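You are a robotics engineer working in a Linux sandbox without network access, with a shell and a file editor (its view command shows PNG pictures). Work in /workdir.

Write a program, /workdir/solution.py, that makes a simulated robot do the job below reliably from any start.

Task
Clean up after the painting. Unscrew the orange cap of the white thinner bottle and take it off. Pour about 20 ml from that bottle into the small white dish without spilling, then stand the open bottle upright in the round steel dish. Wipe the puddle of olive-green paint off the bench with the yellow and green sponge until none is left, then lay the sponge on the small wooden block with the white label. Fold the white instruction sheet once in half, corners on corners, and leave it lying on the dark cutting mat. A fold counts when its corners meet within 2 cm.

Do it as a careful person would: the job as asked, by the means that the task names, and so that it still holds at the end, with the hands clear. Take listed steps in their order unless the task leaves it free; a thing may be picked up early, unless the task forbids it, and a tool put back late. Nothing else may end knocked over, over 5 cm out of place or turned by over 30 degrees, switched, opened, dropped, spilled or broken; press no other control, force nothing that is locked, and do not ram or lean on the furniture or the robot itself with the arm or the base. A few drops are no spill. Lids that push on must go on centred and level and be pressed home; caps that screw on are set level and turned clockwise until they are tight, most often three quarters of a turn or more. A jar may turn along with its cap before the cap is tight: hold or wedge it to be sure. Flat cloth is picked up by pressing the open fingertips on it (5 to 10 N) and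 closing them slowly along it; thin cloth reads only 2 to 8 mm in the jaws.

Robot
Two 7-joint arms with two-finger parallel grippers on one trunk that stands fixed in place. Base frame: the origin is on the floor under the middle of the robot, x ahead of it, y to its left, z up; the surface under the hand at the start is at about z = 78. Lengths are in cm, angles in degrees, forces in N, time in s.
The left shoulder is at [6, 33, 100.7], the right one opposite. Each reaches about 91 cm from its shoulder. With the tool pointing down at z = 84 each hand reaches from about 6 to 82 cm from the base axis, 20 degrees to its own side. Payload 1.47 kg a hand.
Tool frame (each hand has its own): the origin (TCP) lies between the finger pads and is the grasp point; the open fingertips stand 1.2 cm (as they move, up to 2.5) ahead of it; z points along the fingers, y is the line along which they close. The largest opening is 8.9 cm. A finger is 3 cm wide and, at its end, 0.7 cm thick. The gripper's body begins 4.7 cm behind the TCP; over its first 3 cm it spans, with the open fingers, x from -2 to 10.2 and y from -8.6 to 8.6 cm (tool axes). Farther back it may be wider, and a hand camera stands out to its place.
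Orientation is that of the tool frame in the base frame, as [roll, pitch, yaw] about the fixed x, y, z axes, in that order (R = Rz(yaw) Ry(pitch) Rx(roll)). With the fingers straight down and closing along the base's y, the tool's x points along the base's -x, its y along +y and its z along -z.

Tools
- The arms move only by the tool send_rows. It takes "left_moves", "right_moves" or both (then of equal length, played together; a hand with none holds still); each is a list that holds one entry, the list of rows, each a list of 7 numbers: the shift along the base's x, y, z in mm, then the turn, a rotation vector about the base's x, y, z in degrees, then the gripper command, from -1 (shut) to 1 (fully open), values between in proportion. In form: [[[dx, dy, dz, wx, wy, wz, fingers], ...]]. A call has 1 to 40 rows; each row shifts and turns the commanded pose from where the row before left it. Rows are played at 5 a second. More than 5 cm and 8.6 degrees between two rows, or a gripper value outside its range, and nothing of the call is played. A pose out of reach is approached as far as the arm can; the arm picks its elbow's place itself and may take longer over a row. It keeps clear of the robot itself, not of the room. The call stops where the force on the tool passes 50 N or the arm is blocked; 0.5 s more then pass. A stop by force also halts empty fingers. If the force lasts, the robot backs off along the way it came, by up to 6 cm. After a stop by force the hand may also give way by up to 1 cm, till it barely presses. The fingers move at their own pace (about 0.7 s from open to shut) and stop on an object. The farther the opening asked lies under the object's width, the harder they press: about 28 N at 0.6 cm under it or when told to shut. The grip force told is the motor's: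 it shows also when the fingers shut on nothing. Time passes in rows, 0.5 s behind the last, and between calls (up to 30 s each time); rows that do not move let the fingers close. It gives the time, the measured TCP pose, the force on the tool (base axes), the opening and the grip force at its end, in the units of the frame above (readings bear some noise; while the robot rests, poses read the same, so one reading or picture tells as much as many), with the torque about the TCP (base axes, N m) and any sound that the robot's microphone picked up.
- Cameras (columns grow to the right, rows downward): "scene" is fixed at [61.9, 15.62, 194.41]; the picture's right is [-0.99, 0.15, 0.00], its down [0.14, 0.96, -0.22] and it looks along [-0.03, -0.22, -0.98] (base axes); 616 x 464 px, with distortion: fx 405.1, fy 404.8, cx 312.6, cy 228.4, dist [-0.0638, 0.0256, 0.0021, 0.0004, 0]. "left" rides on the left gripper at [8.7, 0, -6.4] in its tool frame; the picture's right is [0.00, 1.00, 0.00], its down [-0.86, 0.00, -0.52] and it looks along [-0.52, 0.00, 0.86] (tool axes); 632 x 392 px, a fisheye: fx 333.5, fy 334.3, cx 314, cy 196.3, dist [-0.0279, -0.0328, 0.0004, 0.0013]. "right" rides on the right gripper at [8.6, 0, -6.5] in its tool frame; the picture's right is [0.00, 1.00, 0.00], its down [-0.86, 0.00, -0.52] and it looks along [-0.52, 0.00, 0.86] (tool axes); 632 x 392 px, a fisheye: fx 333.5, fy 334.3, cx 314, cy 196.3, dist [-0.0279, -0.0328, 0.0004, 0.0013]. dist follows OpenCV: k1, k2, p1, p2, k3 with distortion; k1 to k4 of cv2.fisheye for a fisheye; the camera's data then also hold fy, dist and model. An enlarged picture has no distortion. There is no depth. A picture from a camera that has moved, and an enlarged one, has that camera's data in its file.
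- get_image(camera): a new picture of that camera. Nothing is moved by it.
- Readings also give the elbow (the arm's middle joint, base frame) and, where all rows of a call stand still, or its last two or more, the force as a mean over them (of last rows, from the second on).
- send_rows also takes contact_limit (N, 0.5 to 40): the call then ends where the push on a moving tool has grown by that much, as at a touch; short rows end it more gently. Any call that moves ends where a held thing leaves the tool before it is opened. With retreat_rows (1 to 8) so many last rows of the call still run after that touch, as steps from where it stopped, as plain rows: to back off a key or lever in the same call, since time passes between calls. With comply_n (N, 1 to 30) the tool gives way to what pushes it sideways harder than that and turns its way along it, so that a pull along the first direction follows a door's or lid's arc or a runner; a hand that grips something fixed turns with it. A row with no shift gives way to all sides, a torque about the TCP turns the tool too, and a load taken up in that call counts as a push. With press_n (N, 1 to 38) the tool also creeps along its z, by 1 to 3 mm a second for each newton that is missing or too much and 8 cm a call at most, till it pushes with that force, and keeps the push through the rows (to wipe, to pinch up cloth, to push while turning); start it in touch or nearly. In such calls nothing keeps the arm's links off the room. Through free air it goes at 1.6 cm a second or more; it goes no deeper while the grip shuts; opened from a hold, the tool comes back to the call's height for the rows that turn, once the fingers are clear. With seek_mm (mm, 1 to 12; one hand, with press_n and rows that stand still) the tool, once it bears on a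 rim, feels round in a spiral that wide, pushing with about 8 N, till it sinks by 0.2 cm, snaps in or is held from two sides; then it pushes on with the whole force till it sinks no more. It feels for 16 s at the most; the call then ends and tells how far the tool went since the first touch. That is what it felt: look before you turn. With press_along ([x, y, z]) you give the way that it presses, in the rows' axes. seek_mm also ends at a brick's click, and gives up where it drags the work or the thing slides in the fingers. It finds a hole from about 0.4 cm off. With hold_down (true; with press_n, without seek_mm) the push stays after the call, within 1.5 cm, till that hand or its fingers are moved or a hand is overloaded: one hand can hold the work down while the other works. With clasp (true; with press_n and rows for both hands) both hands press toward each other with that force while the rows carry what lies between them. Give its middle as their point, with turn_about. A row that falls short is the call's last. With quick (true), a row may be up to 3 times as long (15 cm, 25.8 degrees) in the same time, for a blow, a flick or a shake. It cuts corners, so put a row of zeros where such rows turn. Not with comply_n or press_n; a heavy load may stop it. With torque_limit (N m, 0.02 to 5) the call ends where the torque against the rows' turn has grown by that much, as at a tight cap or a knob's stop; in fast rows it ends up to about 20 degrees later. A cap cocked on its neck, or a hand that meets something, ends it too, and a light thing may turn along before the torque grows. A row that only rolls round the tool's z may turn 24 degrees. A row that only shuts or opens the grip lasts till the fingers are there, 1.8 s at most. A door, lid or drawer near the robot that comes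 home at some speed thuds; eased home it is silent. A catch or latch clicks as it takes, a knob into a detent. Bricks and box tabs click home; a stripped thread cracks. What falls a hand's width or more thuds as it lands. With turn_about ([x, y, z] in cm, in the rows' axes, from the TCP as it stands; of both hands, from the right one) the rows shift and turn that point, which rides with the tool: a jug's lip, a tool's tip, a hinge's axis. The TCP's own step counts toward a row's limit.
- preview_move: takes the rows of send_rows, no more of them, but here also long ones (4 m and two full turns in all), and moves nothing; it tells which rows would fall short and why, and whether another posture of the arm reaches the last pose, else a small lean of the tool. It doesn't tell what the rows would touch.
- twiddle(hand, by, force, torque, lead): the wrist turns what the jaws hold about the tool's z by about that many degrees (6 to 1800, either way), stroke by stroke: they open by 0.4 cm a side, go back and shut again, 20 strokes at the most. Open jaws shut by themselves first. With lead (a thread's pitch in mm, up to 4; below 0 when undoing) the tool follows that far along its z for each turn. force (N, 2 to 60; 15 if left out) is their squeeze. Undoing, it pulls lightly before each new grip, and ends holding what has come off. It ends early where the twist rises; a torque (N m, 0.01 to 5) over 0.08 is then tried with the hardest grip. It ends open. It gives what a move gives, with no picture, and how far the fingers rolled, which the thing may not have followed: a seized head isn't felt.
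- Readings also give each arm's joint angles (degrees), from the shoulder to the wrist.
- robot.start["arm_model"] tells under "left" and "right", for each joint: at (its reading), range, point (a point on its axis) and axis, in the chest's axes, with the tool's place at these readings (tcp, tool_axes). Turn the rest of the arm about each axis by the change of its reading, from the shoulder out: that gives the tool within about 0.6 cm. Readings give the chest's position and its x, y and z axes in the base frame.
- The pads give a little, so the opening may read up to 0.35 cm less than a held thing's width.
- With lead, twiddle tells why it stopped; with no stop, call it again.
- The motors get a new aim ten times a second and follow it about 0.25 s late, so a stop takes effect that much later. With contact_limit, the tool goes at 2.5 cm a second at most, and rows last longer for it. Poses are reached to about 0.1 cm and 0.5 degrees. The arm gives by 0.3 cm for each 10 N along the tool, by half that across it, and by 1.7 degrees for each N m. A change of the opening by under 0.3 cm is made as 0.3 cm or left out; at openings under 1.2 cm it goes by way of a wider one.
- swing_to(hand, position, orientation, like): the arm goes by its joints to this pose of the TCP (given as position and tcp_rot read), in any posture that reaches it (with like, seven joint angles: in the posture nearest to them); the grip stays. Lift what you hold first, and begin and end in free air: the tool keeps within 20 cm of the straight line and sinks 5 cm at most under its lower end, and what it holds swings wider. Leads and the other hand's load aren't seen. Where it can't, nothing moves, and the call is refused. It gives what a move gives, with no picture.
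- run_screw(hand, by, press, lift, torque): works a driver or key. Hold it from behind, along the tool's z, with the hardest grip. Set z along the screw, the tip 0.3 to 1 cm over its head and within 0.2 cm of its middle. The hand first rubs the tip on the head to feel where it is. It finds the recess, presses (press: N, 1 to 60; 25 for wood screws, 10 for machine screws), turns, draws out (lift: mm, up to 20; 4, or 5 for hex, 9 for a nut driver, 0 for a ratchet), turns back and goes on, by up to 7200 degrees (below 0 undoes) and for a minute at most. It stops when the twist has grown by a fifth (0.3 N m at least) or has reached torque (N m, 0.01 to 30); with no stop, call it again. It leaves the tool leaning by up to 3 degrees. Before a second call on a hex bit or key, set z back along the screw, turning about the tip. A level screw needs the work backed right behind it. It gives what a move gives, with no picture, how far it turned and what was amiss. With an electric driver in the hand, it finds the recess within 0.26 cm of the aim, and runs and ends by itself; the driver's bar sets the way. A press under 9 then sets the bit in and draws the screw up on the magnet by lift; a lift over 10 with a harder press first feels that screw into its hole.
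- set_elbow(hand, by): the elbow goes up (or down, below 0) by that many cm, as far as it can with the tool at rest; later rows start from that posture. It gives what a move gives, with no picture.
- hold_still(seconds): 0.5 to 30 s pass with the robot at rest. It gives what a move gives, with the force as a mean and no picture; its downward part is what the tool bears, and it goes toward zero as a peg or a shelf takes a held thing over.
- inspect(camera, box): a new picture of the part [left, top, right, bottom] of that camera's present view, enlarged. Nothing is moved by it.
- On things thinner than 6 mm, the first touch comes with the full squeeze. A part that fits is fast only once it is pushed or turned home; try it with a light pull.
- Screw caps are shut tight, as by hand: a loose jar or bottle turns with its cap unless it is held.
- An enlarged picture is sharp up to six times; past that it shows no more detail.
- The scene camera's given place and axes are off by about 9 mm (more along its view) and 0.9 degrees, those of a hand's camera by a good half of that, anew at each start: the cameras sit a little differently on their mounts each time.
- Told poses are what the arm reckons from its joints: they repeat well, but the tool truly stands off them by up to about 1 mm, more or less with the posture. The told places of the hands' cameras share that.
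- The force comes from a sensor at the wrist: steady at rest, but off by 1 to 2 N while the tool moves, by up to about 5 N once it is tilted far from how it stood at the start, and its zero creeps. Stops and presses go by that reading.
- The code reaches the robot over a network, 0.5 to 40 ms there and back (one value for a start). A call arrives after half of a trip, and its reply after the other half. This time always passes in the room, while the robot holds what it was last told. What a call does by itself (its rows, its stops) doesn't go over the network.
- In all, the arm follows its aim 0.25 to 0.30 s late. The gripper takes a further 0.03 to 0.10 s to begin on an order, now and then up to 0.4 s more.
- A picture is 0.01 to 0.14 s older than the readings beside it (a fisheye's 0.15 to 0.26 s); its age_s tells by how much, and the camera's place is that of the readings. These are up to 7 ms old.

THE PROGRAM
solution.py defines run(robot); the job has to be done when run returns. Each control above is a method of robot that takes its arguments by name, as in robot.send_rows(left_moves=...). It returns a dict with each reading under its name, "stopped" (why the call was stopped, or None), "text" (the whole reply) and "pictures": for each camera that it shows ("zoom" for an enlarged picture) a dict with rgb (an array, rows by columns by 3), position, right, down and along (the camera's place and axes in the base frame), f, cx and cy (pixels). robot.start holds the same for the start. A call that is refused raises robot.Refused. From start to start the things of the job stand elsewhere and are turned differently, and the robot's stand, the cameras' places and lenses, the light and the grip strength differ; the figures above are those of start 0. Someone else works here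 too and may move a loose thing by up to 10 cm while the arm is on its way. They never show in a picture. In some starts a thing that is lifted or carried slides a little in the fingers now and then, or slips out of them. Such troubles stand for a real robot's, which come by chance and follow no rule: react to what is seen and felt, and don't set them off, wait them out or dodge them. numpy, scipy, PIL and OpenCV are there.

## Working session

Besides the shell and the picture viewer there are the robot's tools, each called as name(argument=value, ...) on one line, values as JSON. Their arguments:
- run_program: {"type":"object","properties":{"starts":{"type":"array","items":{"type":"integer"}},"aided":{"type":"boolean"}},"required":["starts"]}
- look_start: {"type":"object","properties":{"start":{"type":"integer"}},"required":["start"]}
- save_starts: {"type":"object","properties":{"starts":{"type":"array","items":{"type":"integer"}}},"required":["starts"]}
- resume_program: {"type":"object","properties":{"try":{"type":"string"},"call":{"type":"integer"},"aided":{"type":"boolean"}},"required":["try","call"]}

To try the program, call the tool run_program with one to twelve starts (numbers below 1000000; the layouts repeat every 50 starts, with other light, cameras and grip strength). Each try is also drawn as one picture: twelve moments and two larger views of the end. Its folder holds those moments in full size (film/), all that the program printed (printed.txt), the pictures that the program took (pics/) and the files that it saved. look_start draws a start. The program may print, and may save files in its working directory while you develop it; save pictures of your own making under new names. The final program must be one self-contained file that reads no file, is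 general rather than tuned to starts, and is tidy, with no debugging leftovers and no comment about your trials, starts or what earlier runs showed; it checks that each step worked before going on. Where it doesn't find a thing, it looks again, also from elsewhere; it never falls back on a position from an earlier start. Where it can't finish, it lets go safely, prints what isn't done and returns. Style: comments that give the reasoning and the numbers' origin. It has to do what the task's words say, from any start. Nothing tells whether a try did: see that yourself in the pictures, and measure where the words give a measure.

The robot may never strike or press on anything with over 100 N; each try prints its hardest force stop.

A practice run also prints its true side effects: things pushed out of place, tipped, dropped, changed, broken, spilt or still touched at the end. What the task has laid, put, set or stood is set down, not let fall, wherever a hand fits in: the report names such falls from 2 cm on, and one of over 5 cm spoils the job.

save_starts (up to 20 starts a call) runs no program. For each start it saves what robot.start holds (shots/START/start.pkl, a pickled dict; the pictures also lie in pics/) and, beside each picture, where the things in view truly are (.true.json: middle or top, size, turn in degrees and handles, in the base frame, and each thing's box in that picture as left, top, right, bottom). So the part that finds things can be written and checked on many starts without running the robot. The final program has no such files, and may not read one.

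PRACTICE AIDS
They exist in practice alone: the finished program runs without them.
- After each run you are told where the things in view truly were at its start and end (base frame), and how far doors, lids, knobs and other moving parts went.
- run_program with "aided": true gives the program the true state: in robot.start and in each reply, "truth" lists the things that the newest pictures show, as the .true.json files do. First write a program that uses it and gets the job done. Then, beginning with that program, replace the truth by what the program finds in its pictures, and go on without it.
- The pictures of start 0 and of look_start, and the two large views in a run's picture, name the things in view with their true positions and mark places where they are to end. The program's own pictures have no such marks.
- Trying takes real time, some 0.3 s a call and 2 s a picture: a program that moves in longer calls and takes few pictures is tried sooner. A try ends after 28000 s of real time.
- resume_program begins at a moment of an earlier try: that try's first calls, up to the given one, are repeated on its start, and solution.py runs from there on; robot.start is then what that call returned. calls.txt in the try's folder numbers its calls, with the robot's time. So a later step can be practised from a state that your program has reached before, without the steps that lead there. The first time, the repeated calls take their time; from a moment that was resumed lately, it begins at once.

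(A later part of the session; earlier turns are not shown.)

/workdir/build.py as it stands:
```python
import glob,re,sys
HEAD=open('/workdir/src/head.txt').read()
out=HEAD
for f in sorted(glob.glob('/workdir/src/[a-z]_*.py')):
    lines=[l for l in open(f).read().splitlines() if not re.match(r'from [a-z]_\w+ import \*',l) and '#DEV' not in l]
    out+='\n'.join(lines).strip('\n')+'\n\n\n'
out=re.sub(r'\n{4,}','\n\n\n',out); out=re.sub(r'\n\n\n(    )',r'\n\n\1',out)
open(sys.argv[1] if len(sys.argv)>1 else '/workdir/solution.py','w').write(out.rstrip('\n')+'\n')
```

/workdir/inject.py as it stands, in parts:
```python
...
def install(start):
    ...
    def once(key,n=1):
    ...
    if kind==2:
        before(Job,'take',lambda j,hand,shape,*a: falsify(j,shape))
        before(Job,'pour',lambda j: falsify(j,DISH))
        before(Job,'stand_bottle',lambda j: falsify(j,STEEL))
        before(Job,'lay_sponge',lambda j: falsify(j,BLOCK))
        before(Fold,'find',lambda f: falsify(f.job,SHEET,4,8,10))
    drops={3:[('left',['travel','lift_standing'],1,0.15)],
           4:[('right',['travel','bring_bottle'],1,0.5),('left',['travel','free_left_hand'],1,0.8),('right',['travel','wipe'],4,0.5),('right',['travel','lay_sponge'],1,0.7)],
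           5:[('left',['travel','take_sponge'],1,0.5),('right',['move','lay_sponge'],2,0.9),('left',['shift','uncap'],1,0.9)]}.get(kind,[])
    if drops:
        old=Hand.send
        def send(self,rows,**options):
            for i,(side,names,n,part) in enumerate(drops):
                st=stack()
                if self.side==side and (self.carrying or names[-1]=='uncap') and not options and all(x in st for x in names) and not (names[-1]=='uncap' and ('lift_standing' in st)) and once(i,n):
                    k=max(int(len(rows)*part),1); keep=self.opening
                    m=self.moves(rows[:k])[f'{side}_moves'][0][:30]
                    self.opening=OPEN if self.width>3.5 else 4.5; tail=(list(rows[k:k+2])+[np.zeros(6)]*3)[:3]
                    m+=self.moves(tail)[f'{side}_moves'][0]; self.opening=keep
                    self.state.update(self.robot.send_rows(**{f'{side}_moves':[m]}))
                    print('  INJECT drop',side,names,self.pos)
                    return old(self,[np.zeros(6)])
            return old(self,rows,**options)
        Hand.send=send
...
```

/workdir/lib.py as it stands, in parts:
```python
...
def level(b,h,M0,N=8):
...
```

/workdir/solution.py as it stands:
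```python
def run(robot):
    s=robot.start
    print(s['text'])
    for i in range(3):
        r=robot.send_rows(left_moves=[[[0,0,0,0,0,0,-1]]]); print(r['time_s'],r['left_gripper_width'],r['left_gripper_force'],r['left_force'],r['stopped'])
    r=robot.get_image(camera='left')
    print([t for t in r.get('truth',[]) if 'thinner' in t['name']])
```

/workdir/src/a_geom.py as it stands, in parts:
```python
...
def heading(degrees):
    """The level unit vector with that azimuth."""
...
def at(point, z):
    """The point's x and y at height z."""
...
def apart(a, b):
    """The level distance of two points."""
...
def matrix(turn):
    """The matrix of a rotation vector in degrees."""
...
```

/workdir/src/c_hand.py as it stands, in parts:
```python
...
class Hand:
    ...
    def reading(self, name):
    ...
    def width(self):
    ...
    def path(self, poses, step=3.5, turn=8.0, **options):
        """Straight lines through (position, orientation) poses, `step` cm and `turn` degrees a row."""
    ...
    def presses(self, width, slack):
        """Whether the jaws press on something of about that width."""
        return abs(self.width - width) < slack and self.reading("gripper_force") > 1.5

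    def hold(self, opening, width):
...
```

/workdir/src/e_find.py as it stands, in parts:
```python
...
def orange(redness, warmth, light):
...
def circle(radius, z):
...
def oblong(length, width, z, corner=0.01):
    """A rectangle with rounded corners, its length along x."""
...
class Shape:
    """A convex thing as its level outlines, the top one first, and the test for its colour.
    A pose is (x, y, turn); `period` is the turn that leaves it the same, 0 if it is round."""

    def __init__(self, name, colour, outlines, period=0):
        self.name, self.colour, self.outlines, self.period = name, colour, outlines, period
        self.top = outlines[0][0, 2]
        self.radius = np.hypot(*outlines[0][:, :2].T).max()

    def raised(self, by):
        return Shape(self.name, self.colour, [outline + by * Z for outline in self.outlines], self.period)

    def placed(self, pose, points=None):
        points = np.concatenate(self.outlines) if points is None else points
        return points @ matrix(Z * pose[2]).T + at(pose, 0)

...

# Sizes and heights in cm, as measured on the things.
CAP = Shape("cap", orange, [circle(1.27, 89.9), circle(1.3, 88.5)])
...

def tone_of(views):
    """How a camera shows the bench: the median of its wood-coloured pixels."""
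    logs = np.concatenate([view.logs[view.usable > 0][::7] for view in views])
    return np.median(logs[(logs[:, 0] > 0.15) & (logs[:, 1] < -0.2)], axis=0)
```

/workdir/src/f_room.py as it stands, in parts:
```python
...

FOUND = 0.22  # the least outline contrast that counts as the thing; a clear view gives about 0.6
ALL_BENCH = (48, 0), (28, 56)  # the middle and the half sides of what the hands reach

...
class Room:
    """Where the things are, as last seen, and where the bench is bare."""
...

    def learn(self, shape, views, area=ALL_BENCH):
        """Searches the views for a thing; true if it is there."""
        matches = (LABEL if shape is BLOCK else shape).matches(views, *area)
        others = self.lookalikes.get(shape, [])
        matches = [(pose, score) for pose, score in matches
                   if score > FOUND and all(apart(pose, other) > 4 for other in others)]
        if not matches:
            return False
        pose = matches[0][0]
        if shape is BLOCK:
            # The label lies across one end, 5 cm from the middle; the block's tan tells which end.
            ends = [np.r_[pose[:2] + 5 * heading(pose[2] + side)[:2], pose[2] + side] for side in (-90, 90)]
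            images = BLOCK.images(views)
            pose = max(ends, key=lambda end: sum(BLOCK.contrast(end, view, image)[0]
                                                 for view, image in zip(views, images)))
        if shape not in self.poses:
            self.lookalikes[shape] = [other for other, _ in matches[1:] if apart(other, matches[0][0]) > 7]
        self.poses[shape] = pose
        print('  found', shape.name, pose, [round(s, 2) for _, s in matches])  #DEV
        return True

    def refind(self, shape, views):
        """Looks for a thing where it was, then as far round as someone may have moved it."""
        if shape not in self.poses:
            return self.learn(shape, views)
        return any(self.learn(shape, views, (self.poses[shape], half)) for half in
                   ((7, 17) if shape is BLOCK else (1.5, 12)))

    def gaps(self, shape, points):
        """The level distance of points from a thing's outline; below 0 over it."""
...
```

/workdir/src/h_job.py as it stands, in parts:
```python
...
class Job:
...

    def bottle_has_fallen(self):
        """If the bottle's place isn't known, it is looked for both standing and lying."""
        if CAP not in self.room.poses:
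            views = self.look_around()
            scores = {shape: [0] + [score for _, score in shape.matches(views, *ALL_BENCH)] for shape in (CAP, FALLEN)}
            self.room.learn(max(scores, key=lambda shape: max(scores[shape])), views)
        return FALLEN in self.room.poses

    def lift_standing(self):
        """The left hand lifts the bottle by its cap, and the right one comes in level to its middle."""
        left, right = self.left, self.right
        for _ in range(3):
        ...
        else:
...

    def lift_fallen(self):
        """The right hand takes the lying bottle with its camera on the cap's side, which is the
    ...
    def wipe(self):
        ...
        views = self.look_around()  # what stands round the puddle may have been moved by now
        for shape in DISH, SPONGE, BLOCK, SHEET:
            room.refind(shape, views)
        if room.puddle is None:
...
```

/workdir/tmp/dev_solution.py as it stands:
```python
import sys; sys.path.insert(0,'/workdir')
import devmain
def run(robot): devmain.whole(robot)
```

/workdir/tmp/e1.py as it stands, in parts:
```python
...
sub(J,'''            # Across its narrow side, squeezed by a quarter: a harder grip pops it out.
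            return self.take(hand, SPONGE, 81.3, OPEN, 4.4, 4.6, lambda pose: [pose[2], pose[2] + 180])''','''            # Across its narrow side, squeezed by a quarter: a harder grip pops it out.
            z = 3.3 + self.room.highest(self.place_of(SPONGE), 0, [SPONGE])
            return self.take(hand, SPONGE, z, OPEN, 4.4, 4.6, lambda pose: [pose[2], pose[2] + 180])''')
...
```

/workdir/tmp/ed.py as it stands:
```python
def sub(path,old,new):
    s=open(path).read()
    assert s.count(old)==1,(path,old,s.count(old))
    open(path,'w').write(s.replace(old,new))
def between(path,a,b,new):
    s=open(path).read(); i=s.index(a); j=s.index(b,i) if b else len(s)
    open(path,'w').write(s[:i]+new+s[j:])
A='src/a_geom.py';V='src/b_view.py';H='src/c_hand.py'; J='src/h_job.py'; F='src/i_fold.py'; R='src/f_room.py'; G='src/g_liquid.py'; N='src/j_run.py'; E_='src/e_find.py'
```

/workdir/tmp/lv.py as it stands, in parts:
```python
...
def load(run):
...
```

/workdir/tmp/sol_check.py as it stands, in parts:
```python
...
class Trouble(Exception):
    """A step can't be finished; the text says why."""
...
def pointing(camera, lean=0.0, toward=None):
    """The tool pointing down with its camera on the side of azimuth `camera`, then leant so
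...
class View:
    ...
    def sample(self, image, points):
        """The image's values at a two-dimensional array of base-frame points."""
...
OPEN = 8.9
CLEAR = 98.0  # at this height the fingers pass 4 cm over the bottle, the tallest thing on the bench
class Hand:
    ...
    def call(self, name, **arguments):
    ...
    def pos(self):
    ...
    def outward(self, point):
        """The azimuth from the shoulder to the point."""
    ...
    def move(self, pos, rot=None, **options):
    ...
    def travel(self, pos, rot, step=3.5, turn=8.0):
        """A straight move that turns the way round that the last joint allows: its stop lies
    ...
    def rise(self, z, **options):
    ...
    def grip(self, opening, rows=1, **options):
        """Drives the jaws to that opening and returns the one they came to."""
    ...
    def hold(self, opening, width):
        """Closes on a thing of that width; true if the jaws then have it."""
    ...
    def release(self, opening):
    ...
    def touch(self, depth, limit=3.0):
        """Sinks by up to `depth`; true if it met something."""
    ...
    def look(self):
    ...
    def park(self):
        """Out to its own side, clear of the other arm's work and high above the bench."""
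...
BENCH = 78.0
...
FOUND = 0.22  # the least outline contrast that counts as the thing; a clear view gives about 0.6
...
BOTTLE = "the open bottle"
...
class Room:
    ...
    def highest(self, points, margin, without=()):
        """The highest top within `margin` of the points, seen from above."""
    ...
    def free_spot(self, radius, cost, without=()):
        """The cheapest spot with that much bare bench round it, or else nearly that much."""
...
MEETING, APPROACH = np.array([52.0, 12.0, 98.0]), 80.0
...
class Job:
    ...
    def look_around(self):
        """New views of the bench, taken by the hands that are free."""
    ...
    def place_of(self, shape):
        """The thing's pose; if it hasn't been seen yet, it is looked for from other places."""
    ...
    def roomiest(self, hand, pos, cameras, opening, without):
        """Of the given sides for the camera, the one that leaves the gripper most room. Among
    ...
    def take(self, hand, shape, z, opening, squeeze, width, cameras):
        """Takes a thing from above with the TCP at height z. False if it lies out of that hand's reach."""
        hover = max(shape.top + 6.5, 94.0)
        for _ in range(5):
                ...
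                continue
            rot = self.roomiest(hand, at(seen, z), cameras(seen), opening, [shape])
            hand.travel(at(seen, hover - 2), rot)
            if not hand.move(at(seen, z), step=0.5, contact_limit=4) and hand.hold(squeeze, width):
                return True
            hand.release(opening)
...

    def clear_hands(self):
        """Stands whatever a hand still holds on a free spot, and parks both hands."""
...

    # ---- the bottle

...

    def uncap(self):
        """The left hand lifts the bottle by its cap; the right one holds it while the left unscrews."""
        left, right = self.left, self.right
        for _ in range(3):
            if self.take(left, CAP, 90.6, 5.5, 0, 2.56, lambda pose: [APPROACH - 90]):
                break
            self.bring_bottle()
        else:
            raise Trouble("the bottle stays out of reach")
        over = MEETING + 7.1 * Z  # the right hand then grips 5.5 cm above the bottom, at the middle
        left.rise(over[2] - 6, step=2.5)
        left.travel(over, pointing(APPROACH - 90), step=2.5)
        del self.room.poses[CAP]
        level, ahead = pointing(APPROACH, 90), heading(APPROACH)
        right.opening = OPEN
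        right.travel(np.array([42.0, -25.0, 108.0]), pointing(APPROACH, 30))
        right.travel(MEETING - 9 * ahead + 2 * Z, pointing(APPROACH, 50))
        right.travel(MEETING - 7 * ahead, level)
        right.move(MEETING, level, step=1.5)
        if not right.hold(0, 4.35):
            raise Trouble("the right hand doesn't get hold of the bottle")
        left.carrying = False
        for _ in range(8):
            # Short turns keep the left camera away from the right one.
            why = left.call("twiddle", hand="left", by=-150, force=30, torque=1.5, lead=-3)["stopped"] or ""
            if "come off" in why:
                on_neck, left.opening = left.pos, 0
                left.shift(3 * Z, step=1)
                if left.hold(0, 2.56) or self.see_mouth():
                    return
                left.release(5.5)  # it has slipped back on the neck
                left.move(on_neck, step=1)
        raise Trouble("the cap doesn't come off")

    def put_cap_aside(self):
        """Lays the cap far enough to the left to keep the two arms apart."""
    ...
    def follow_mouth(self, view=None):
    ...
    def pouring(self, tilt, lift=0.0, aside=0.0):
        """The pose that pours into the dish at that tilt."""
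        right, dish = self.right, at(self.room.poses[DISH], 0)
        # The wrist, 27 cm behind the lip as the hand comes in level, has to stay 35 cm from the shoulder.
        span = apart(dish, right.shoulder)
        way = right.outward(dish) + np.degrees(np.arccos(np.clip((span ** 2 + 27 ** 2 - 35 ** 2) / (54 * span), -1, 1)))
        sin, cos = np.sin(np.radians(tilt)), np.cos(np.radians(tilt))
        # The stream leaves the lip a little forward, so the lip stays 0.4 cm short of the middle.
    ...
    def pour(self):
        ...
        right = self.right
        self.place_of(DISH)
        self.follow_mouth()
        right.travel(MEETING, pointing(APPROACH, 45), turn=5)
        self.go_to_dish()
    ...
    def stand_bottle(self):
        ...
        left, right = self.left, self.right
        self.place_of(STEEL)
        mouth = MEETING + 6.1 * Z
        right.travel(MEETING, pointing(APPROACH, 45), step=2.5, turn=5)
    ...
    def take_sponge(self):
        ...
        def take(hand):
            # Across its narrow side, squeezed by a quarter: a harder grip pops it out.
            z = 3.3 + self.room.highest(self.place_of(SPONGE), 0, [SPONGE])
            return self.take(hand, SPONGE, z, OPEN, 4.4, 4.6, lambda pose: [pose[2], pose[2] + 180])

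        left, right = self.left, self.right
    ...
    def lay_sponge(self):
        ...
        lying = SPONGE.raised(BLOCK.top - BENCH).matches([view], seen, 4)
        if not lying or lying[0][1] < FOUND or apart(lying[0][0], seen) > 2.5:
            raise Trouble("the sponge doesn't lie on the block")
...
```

View /workdir/tmp/m.png

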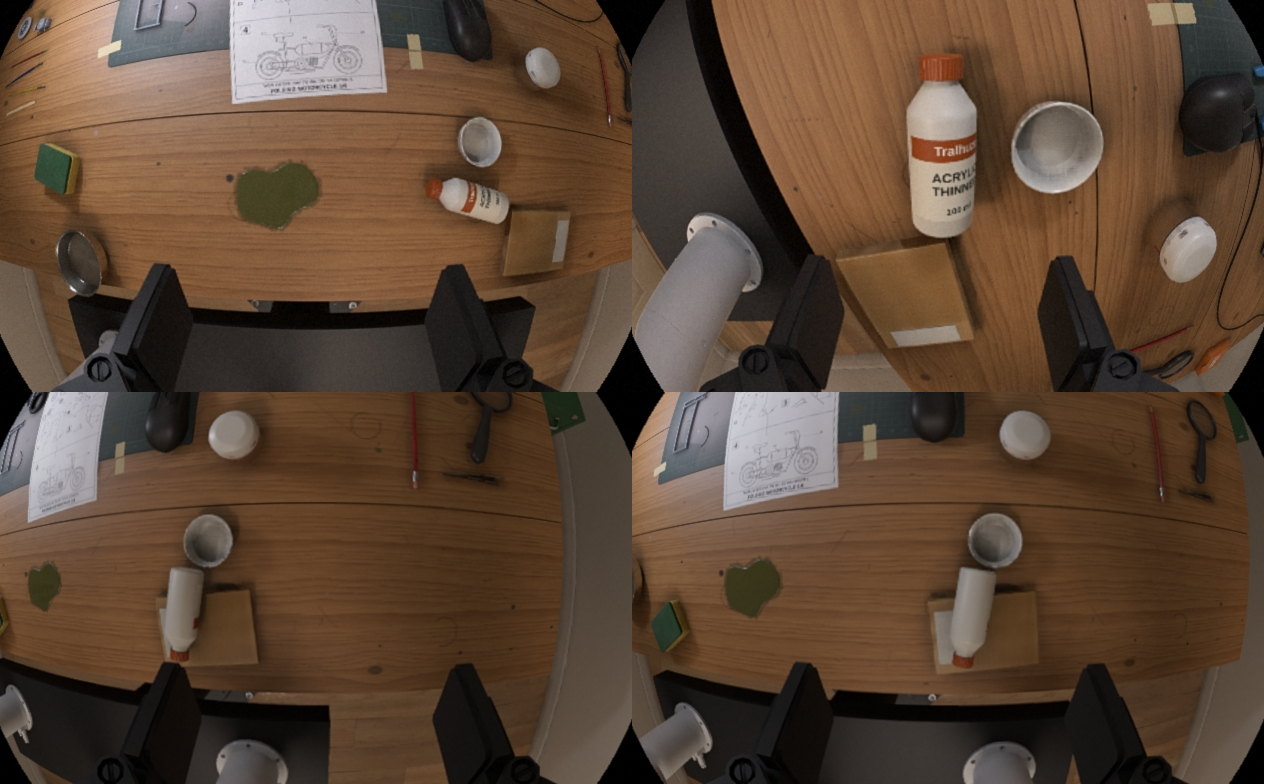

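```bash
cd /workdir && cp -r src tmp/src_backup_0815 && python - <<'E'
import sys; sys.path.insert(0,'tmp')
from ed import *
# 1. a dip of the grip force is not a loss
sub(H,'''        """Whether the jaws press on something of about that width."""
        return abs(self.width - width) < slack and self.reading("gripper_force") > 1.5
''','''        """Whether the jaws press on something of about that width. The force drops for a moment
        when a thing only slides in them, so a low reading counts only if it stays low."""
        for _ in range(2):
            if abs(self.width - width) < slack and self.reading("gripper_force") < 1.5:
                print('  DIP', self.side, self.width, self.reading("gripper_force"), self.state["time_s"])  #DEV
                self.state.update(self.robot.hold_still(seconds=0.5))
        return abs(self.width - width) < slack and self.reading("gripper_force") >= 1.5
''')
# 2. thresholds by shape; 3. lying bottle
sub(E_,'''    A pose is (x, y, turn); `period` is the turn that leaves it the same, 0 if it is round."""

    def __init__(self, name, colour, outlines, period=0):
        self.name, self.colour, self.outlines, self.period = name, colour, outlines, period
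''','''    A pose is (x, y, turn); `period` is the turn that leaves it the same, 0 if it is round.
    `least` is the outline contrast from which a match counts as the thing."""

    def __init__(self, name, colour, least, outlines, period=0):
        self.name, self.colour, self.least, self.outlines, self.period = name, colour, least, outlines, period
''')
sub(E_,'''        return Shape(self.name, self.colour, [outline + by * Z for outline in self.outlines], self.period)
''','''        outlines = [outline + by * Z for outline in self.outlines]
        return type(self)(self.name, self.colour, self.least, outlines, self.period)
''')
between(E_,'# Sizes and heights in cm','def tone_of','''class Lying(Shape):
    """The bottle on its side. Its outline fits nearly as well the wrong way round, so the orange
    of its cap, 5.7 cm from its middle, has to be there too."""

    def fit(self, views, images, pose):
        oranges = [orange(*view.tints).astype(np.float32) for view in views]

        def capped(guess):
            cap = self.placed(guess, circle(0.5, self.top) + 5.7 * X)[None]
            return max(view.sample(image, cap).mean() for view, image in zip(views, oranges))

        guesses = [at(pose + shift * heading(pose[2]), pose[2] + turn)
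                   for turn in (0, 180) for shift in np.arange(-3, 3.1, 0.5)]
        pose, contrast = super().fit(views, images, max(guesses, key=capped))
        return pose, contrast * (capped(pose) > 0.4)


# Sizes and heights are in cm, as measured on the things. The least contrasts are about two thirds
# of what the thing gives from 40 cm away; bright steel gives little, as it mirrors the bench.
CAP = Shape("cap", orange, 0.45, [circle(1.27, 89.9), circle(1.3, 88.5)])
LOOSE_CAP = Shape("loose cap", orange, 0.35, [circle(1.27, 79.45), circle(1.3, BENCH)])
PROFILE = np.array([[-5.5, 2.2, 0], [2.9, 2.2, 0], [6.4, 1.3, 0], [6.4, -1.3, 0], [2.9, -2.2, 0], [-5.5, -2.2, 0]])
FALLEN = Lying("fallen bottle", white_or_orange, 0.35,
               [PROFILE @ matrix(X * roll) + 80.2 * Z for roll in range(0, 180, 30)], 360)
DISH = Shape("white dish", white, 0.33, [circle(3.38, 80.25), circle(2.4, BENCH)])
STEEL = Shape("steel dish", grey, 0.2, [circle(5.45, 82.15)])
SPONGE = Shape("sponge", green, 0.33, [oblong(9.3, 6.3, 81.2, 0.8), oblong(9.3, 6.3, 80.6, 0.8)], 180)
LABEL = Shape("block's label", white, 0.35, [oblong(7.0, 2.8, 79.75)], 180)
BLOCK = Shape("block", tan, 0.0, [oblong(14.0, 10.0, 79.75)], 180)  # found by its label
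SHEET = Shape("sheet", paper, 0.33, [oblong(29.7, 21.0, 78.2)], 180)


''')
sub(R,'''FOUND = 0.22  # the least outline contrast that counts as the thing; a clear view gives about 0.6
''','')
between(R,'    def learn(self','    def refind','''    def level(self, pose):
        """The height of what a thing at that place lies on."""
        return BLOCK.top if BLOCK in self.poses and self.gaps(BLOCK, at(pose, 0)) < 0 else BENCH

    def matches(self, shape, views, area):
        """As Shape.matches, but what gets carried about is also looked for on the block."""
        if shape not in (CAP, LOOSE_CAP, FALLEN, SPONGE):
            return shape.matches(views, *area)
        found = [(pose, score) for level in (BENCH, BLOCK.top)
                 for pose, score in shape.raised(level - BENCH).matches(views, *area) if self.level(pose) == level]
        return sorted(found, key=lambda match: -match[1])

    def learn(self, shape, views, area=ALL_BENCH):
        """Searches the views for a thing; true if it is there."""
        sought = LABEL if shape is BLOCK else shape
        matches = [(pose, score) for pose, score in self.matches(sought, views, area)
                   if all(apart(pose, other) > 4 for other in self.lookalikes.get(shape, []))]
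        if not matches or matches[0][1] < sought.least:
            print('  NOT found', shape.name, matches[:1], area)  #DEV
            return False
        pose = matches[0][0]
        # Whatever else resembles it at the first sight of it is not to be taken for it later on.
        self.lookalikes.setdefault(shape, [other for other, score in matches
                                           if score > 0.6 * sought.least and apart(other, pose) > 7])
        if shape is BLOCK:
            # The label lies across one end, 5 cm from the middle; the block's tan tells which end.
            ends = [at(pose + 5 * heading(pose[2] + side), pose[2] + side) for side in (-90, 90)]
            images = BLOCK.images(views)
            pose = max(ends, key=lambda end: sum(BLOCK.contrast(end, view, image)[0]
                                                 for view, image in zip(views, images)))
        self.poses[shape] = pose
        print('  found', shape.name, pose, [round(float(s), 2) for _, s in matches if s > 0.2])  #DEV
        return True

''')
E
sed -n 1,25p src/f_room.py; python - <<'E'
import sys; sys.path.insert(0,'/workdir/tmp')
from lv import *
def room_for(run):
    r=Room(); l=[l for l in open(f'/workdir/runs/{run}/log.txt') if 'found block' in l][0]
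    r.poses[BLOCK]=np.array(re.search(r'\[(.*?)\]',l).group(1).split(),float); return r
for run,groups in (('037_start4024',[['038_left','040_left','043_left','047_right','049_right','051_right'],['057_right'],['062_right'],['067_right']]),
   ('037_start4013',None),('037_start3002',None),('037_start3021',None)):
    P,view=load(run); r=room_for(run)
    if groups is None:
        ns=[n for n in P if int(n[:3])>24 and 'zoom' not in n]; ns=[n for n in ns if int(n[:3])>=int([m for m in ns if 'left' in m and int(m[:3])>29][0][:3])]
        groups=[ns[:6],ns[6:7],ns[7:8]]
    for g in groups:
        t=time.time(); vs=[view(n) for n in g]
        print(run,g,[[(p.round(1).tolist(),round(float(c),2)) for p,c in r.matches(s,vs,ALL_BENCH)[:3]] for s in (FALLEN,CAP)],round(time.time()-t,1))
E
```

```text
from e_find import *
from c_hand import *


# ---------------------------------------------------------- what stands where

ALL_BENCH = (48, 0), (28, 56)  # the middle and the half sides of what the hands reach

# What each thing takes up: half length, half width, corner radius and top.
BOTTLE = "the open bottle"
ROOM_TAKEN = {BOTTLE: (0, 0, 2.2, 91.0), CAP: (0, 0, 2.2, 89.9), LOOSE_CAP: (0, 0, 1.3, 79.5),
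              FALLEN: (6, 2.2, 0, 82.4), DISH: (0, 0, 3.4, 80.3), STEEL: (0, 0, 5.5, 82.2),
              SPONGE: (4.2, 2.7, 0.5, 81.2), BLOCK: (7, 5, 0, 79.8), SHEET: (14.85, 10.5, 0, 78.4)}


def hand_points(pos, rot, width):
    """Points on the gripper's outside: fingers, knuckles, body and camera."""
    side, tip = width / 2, tip_ahead(width)
    half = [(x, y, z) for x in (-1.5, 1.5) for y, z in
            ((side, tip), (side + 0.8, tip), (side + 1.5, -2.0), (3.9 + 0.38 * width, -3.5), (6.3 + 0.26 * width, -5.0))]
    half += [(x, y, -7.0) for x in (-3.8, 0, 3.8) for y in (0, 3.0, 6.0)]
    half += [(x, 2.0, z) for x in (7.0, 10.2) for z in (-4.7, -8.0)]
    return pos + np.vstack([half, np.multiply(half, [1, -1, 1])]) @ rot.T


037_start4024 ['038_left', '040_left', '043_left', '047_right', '049_right', '051_right'] [[([37.7, -25.2, 75.3], 0.67), ([74.8, 57.8, 85.4], 0.0), ([13.0, -34.4, 86.5], 0.0)], [([39.5, -24.0, 0.0], 0.1), ([59.8, -52.1, 0.0], 0.07), ([26.0, 14.5, 0.0], 0.0)]] 2.6
037_start4024 ['057_right'] [[([37.7, -25.3, 435.4], 0.78), ([57.8, -40.3, 480.7], 0.0), ([59.5, -38.9, 132.3], 0.0)], [([63.2, -50.7, 0.0], 0.15), ([52.2, -38.6, 0.0], 0.12), ([49.7, -38.5, 0.0], 0.11)]] 1.4
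037_start4024 ['062_right'] [[([37.7, -25.1, 75.6], 0.63), ([59.7, -37.4, 176.2], 0.0), ([62.2, -40.4, 167.4], 0.0)], [([65.6, -24.2, 0.0], 0.32), ([77.4, -19.7, 0.0], 0.18)]] 1.4
037_start4024 ['067_right'] [[([37.7, -25.3, 435.2], 0.77), ([60.9, -44.7, 133.1], 0.0), ([61.1, -40.5, 134.5], 0.0)], [([39.1, -20.8, 0.0], 0.24), ([52.2, -38.6, 0.0], 0.12), ([62.2, -53.6, 0.0], 0.07)]] 1.4
037_start4013 ['038_left', '040_left', '043_left', '047_right', '049_right', '051_right'] [[([35.2, -26.7, 171.1], 0.53), ([73.8, 60.5, 257.5], 0.0), ([41.7, -29.6, 149.8], 0.0)], [([52.2, -53.3, 0.0], 0.1), ([59.1, -53.4, 0.0], 0.09), ([59.6, -48.3, 0.0], 0.07)]] 3.0
037_start4013 ['058_left'] [[([39.5, 42.6, 190.8], 0.0), ([52.7, -0.8, 273.5], 0.0), ([52.0, 9.0, 454.6], 0.0)], [([26.2, 57.0, 0.0], 0.0), ([26.5, 57.0, 0.0], 0.0)]] 1.3
037_start4013 ['060_left'] [[([34.8, -27.9, 519.2], 0.17), ([60.0, -40.1, 93.4], 0.0), ([45.7, -31.3, 100.7], 0.0)], [([32.3, -16.7, 0.0], 0.31)]] 1.4
037_start3002 ['036_left', '038_left', '041_left', '045_right', '047_right', '049_right'] [[([31.0, -3.1, 175.1], 0.52), ([62.5, -32.2, 484.6], 0.0), ([33.4, 0.0, 465.3], 0.0)], [([63.9, -42.6, 0.0], 0.19), ([64.7, 43.9, 0.0], 0.09), ([61.5, -47.9, 0.0], 0.07)]] 3.3
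037_start3002 ['055_right'] [[([31.2, -2.9, 174.3], 0.73), ([60.8, -52.0, 5.4], 0.13), ([75.0, 57.7, 437.4], 0.0)], [([41.2, -27.3, 0.0], 0.19), ([45.3, -28.6, 0.0], 0.14), ([59.9, 39.3, 0.0], 0.13)]] 1.4
037_start3002 ['065_right'] [[([31.2, -2.9, 176.1], 0.71), ([60.8, -52.0, 8.1], 0.12), ([76.0, 55.3, 410.3], 0.0)], [([41.3, -27.1, 0.0], 0.19), ([45.2, -28.1, 0.0], 0.14), ([44.3, 25.8, 0.0], 0.11)]] 1.5
037_start3021 ['036_left', '038_left', '041_left', '045_right', '047_right', '049_right'] [[([37.1, -19.3, 240.2], 0.65), ([70.1, 59.7, 82.9], 0.0), ([28.2, -24.0, 13.8], 0.0)], [([48.1, -56.7, 0.0], 0.12), ([57.4, 49.7, 0.0], 0.11), ([36.1, -28.1, 0.0], 0.1)]] 2.9
037_start3021 ['055_right'] [[([37.0, -19.4, 240.6], 0.56), ([28.9, -21.7, 343.6], 0.15), ([58.3, -40.7, 139.9], 0.0)], [([61.4, -21.3, 0.0], 0.32), ([73.2, -15.2, 0.0], 0.15)]] 1.3
037_start3021 ['088_right'] [[([20.0, -20.6, 260.6], 0.0), ([29.4, -22.1, 490.1], 0.0), ([56.2, 22.8, 290.0], 0.0)], [([25.5, -30.8, 0.0], 0.0), ([38.7, -29.5, 0.0], 0.0)]] 0.8
```

```bash
cd /workdir && python - <<'E'
import sys; sys.path.insert(0,'tmp')
from ed import *
sub(R,'score > 0.6 * sought.least','score > 0.75 * sought.least')
sub(R,'''BOTTLE = "the open bottle"
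ROOM_TAKEN = {BOTTLE: (0, 0, 2.2, 91.0), CAP: (0, 0, 2.2, 89.9), LOOSE_CAP: (0, 0, 1.3, 79.5),
''','''BOTTLE, LOAD = "the open bottle", "what a hand had to put down"
ROOM_TAKEN = {BOTTLE: (0, 0, 2.2, 91.0), LOAD: (0, 0, 5, 90.0), CAP: (0, 0, 2.2, 89.9), LOOSE_CAP: (0, 0, 1.3, 79.5),
''')
# take: on whatever the thing lies on
sub(J,'''        """Takes a thing from above with the TCP at height z. False if it lies out of that hand's reach."""
''','''        """Takes a thing from above; z is the TCP's height for it on the bench, and `cameras` gives the
        sides that the camera may be on. False if the thing lies out of that hand's reach."""
''')
sub(J,'''            rot = self.roomiest(hand, at(seen, z), cameras(seen), opening, [shape])
            hand.travel(at(seen, hover - 2), rot)
            if not hand.move(at(seen, z), step=0.5, contact_limit=4) and hand.hold(squeeze, width):
''','''            grasp = at(seen, z + self.room.level(seen) - BENCH)
            hand.travel(at(seen, hover - 2), self.roomiest(hand, grasp, cameras(seen), opening, [shape]))
            if not hand.move(grasp, step=0.5, contact_limit=4) and hand.hold(squeeze, width):
''')
sub(J,'''            z = 3.3 + self.room.highest(self.place_of(SPONGE), 0, [SPONGE])
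            return self.take(hand, SPONGE, z, OPEN, 4.4, 4.6, lambda pose: [pose[2], pose[2] + 180])
''','''            return self.take(hand, SPONGE, 81.3, OPEN, 4.4, 4.6, lambda pose: [pose[2], pose[2] + 180])
''')
between(J,'    def clear_hands','    # ---- the bottle','''    def sideways(self, point):
        """The azimuth in which the right hand comes in level to a point: the wrist, 27 cm behind,
        has to stay 35 cm from the shoulder."""
        span = apart(point, self.right.shoulder)
        cosine = np.clip((span ** 2 + 27 ** 2 - 35 ** 2) / (2 * 27 * span), -1, 1)
        return self.right.outward(point) + np.degrees(np.arccos(cosine))

    def unload(self, hand):
        """Stands what the hand holds on a free spot at an easy reach."""
        spot = self.room.free_spot(7, lambda points: np.abs(np.linalg.norm(points - hand.shoulder, axis=-1) - 55))
        # Held from the side, the bottle is leant by 14 degrees to keep the wrist off the bench; it topples at 26.
        rot = hand.rot if hand.rot[2, 2] < -0.9 else pointing(self.sideways(spot), 76)
        hand.rise(CLEAR + 8)  # a bottle that hangs by its neck then passes over the dishes
        hand.travel(at(spot, hand.pos[2]), rot, step=2.5, turn=5)
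        hand.touch(hand.pos[2] - BENCH)
        self.room.poses[LOAD] = at(spot, 0)

    def clear_hands(self):
        """Opens and parks both hands; a load is set down first, once the other hand is out of the way."""
        for hand in sorted((self.left, self.right), key=lambda hand: hand.carrying):
            if hand.carrying:
                self.unload(hand)
            if hand.pos[2] < CLEAR + 9:
                hand.release(OPEN)
                hand.shift(-5 * hand.rot[:, 2], step=2)
            hand.park()

''')
sub(J,'''        right, dish = self.right, at(self.room.poses[DISH], 0)
        # The wrist, 27 cm behind the lip as the hand comes in level, has to stay 35 cm from the shoulder.
        span = apart(dish, right.shoulder)
        way = right.outward(dish) + np.degrees(np.arccos(np.clip((span ** 2 + 27 ** 2 - 35 ** 2) / (54 * span), -1, 1)))
''','''        dish = at(self.room.poses[DISH], 0)
        way = self.sideways(dish)
''')
between(J,'    def bottle_has_fallen','    def lift_standing','''    def bottle_has_fallen(self):
        """If the bottle's place isn't known, it is looked for both standing and lying."""
        if CAP not in self.room.poses and FALLEN not in self.room.poses:
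            views = self.look_around()
            if not self.room.learn(CAP, views):
                self.room.learn(FALLEN, views)
        return FALLEN in self.room.poses

''')
between(J,'    def uncap','    def put_cap_aside','''    def uncap(self):
        """The right hand holds the bottle in the air while the left one unscrews the cap."""
        left = self.left
        for shape in DISH, STEEL:  # with the open bottle in hand there is no searching for them
            self.place_of(shape)
        if self.bottle_has_fallen():
            self.lift_fallen()
        else:
            self.lift_standing()
        left.carrying = False
        for _ in range(8):
            # Short turns keep the left camera away from the right one.
            why = left.call("twiddle", hand="left", by=-150, force=30, torque=1.5, lead=-3)["stopped"]
            print('  twiddle', (why or '')[:80], left.width, left.reading("force"), self.right.reading("force"))  #DEV
            if why and self.lift_cap():  # it has come off, or it doesn't turn any more
                return
        raise Trouble("the cap doesn't come off")

    def lift_cap(self):
        """Pulls lightly at the cap; true if the neck is then bare. Else the left hand goes back round it."""
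        left, right, on_neck = self.left, self.right, self.left.pos
        left.grip(0)
        if not left.shift(3 * Z, step=0.5, contact_limit=8):
            if left.hold(0, 2.56):
                return True
            view = right.look()  # the cap has slipped out: off the bottle, or back on the neck?
            neck = right.pos + (self.mouth[0] + circle(0.4, 0) - 0.3 * X) @ right.rot.T
            print('  orange', view.sample(orange(*view.tints), neck[None]).mean())  #DEV
            if view.sample(orange(*view.tints), neck[None]).mean() < 0.3:
                return True
        left.release(4)
        left.move(on_neck, step=1)
        return False

''')
sub(J,'''        self.place_of(DISH)
        self.follow_mouth()
''','''        self.follow_mouth()
''')
sub(J,'''        self.place_of(STEEL)
        mouth = MEETING''','''        mouth = MEETING''')
sub(J,'for shape in DISH, SPONGE, BLOCK, SHEET:\n            room.refind','for shape in DISH, SPONGE, BLOCK:\n            room.refind')
sub(J,'lying[0][1] < FOUND','lying[0][1] < SPONGE.least')
E
grep -n "FOUND" src/*.py; python build.py tmp/sol_check.py && python -c "import sys; sys.path.insert(0,'tmp'); import sol_check"; python - <<'E'
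import sys; sys.path.insert(0,'/workdir/tmp')
from lv import *
# loose cap and sponge-on-block scores in saved pictures
for run in ('037_start2007','037_start3005','035_start101','035_start219','035_start283'):
    P,view=load(run); r=Room()
    ns=[n for n in P if 'zoom' not in n]
    k=[i for i in range(9,len(ns)-5) if [n[4] for n in ns[i:i+6]]==list('lllrrr') and int(ns[i][:3])>120]
    if not k: print(run,'none'); continue
    g=ns[k[0]:k[0]+6]; vs=[view(n) for n in g]
    print(run,g[0],[(p.round(1).tolist(),round(float(c),2)) for p,c in r.matches(LOOSE_CAP,vs,ALL_BENCH)[:4]])
P,view=load('037_start4024'); r=Room(); r.poses[BLOCK]=np.array([30.71,-39.9,89.06])
for g in (['169_left','171_left','173_left','176_right','178_right','181_right'],['185_right'],['192_right']):
    print([(p.round(1).tolist(),round(float(c),2)) for p,c in r.matches(SPONGE,[view(n) for n in g],ALL_BENCH)[:4]])
E
```

```text
037_start2007 156_left [([39.5, 44.7, 0.0], 0.68), ([55.0, -56.5, 0.0], 0.22), ([65.8, -56.8, 0.0], 0.21)]
037_start3005 162_left [([53.1, 46.0, 0.0], 0.69), ([54.9, -51.5, 0.0], 0.22), ([65.6, -51.8, 0.0], 0.21)]
035_start101 none
035_start219 none
035_start283 none
[([33.6, -35.2, 128.8], 0.67)]
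[([33.5, -35.3, 129.2], 0.89)]
[([33.6, -35.3, 129.0], 0.89)]
```

```bash
cd /workdir && python - <<'E'
import sys; sys.path.insert(0,'tmp')
from ed import *
between(J,'    def lift_cap','    def put_cap_aside','''    def lift_cap(self):
        """Pulls lightly at the cap; true if the neck is then bare. Else the left hand goes back round it."""
        left, right, on_neck = self.left, self.right, self.left.pos
        left.grip(0)
        if not left.shift(3 * Z, step=0.5, contact_limit=8) and left.hold(0, 2.56):
            return True
        # It sticks, or it has slipped out: back on the neck, or off the bottle.
        left.release(4)
        left.move(on_neck + 3 * Z, step=1)
        view = right.look()
        neck = right.pos + (self.mouth[0] + circle(0.4, 0) - 0.3 * X) @ right.rot.T
        print('  orange', view.sample(orange(*view.tints), neck[None]).mean())  #DEV
        if view.sample(orange(*view.tints), neck[None]).mean() < 0.3:
            return True
        left.move(on_neck, step=1)
        return False

''')
I='inject.py'
sub(I,"('left',['shift','uncap'],1,0.9)]}","('left',['shift','lift_cap'],1,[0.3,0.9][start%2])]}")
sub(I,"if self.side==side and (self.carrying or names[-1]=='uncap') and not options and all(x in st for x in names) and not (names[-1]=='uncap' and ('lift_standing' in st)) and once(i,n):",
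"if self.side==side and (self.carrying and not options or names[-1]=='lift_cap') and all(x in st for x in names) and once(i,n):")
sub(I,"""                    return old(self,[np.zeros(6)])
""","""                    return old(self,[np.zeros(6)]) or ('left' if names[-1]=='lift_cap' else None)
""")
open(I,'a').write('''    if kind==7:
        def stuck(self): raise Trouble('injected: the cap is stuck')
        Job.lift_cap=stuck
''')
E
cp tmp/dev_solution.py solution.py; cat tmp/wl.sh
```

```text
#!/bin/bash
# wl.sh RUN [extra exclude]: compact whole-job logs
for d in /workdir/runs/$1_start*; do echo "== $(basename $d)"; grep -v -E "  found |calib|changed by as much|  dab|  press|  end 0|  mouth|DONE|  hold|set down True|twiddle|sides|covered|printed|tilt [0-9.]* 0.0 0.0|${2:-zzzz}" $d/log.txt | sed 's/np.float64//g; s/array//g; s/[][,]/ /g; s/\(\.[0-9][0-9]\)[0-9]*/\1/g; s/  */ /g' | cut -c1-170 | awk '/^ tilt/{printf "%s|%s|%s ",$2,$3,$4; t=1; next} {if(t)print ""; t=0; print}'; done
```

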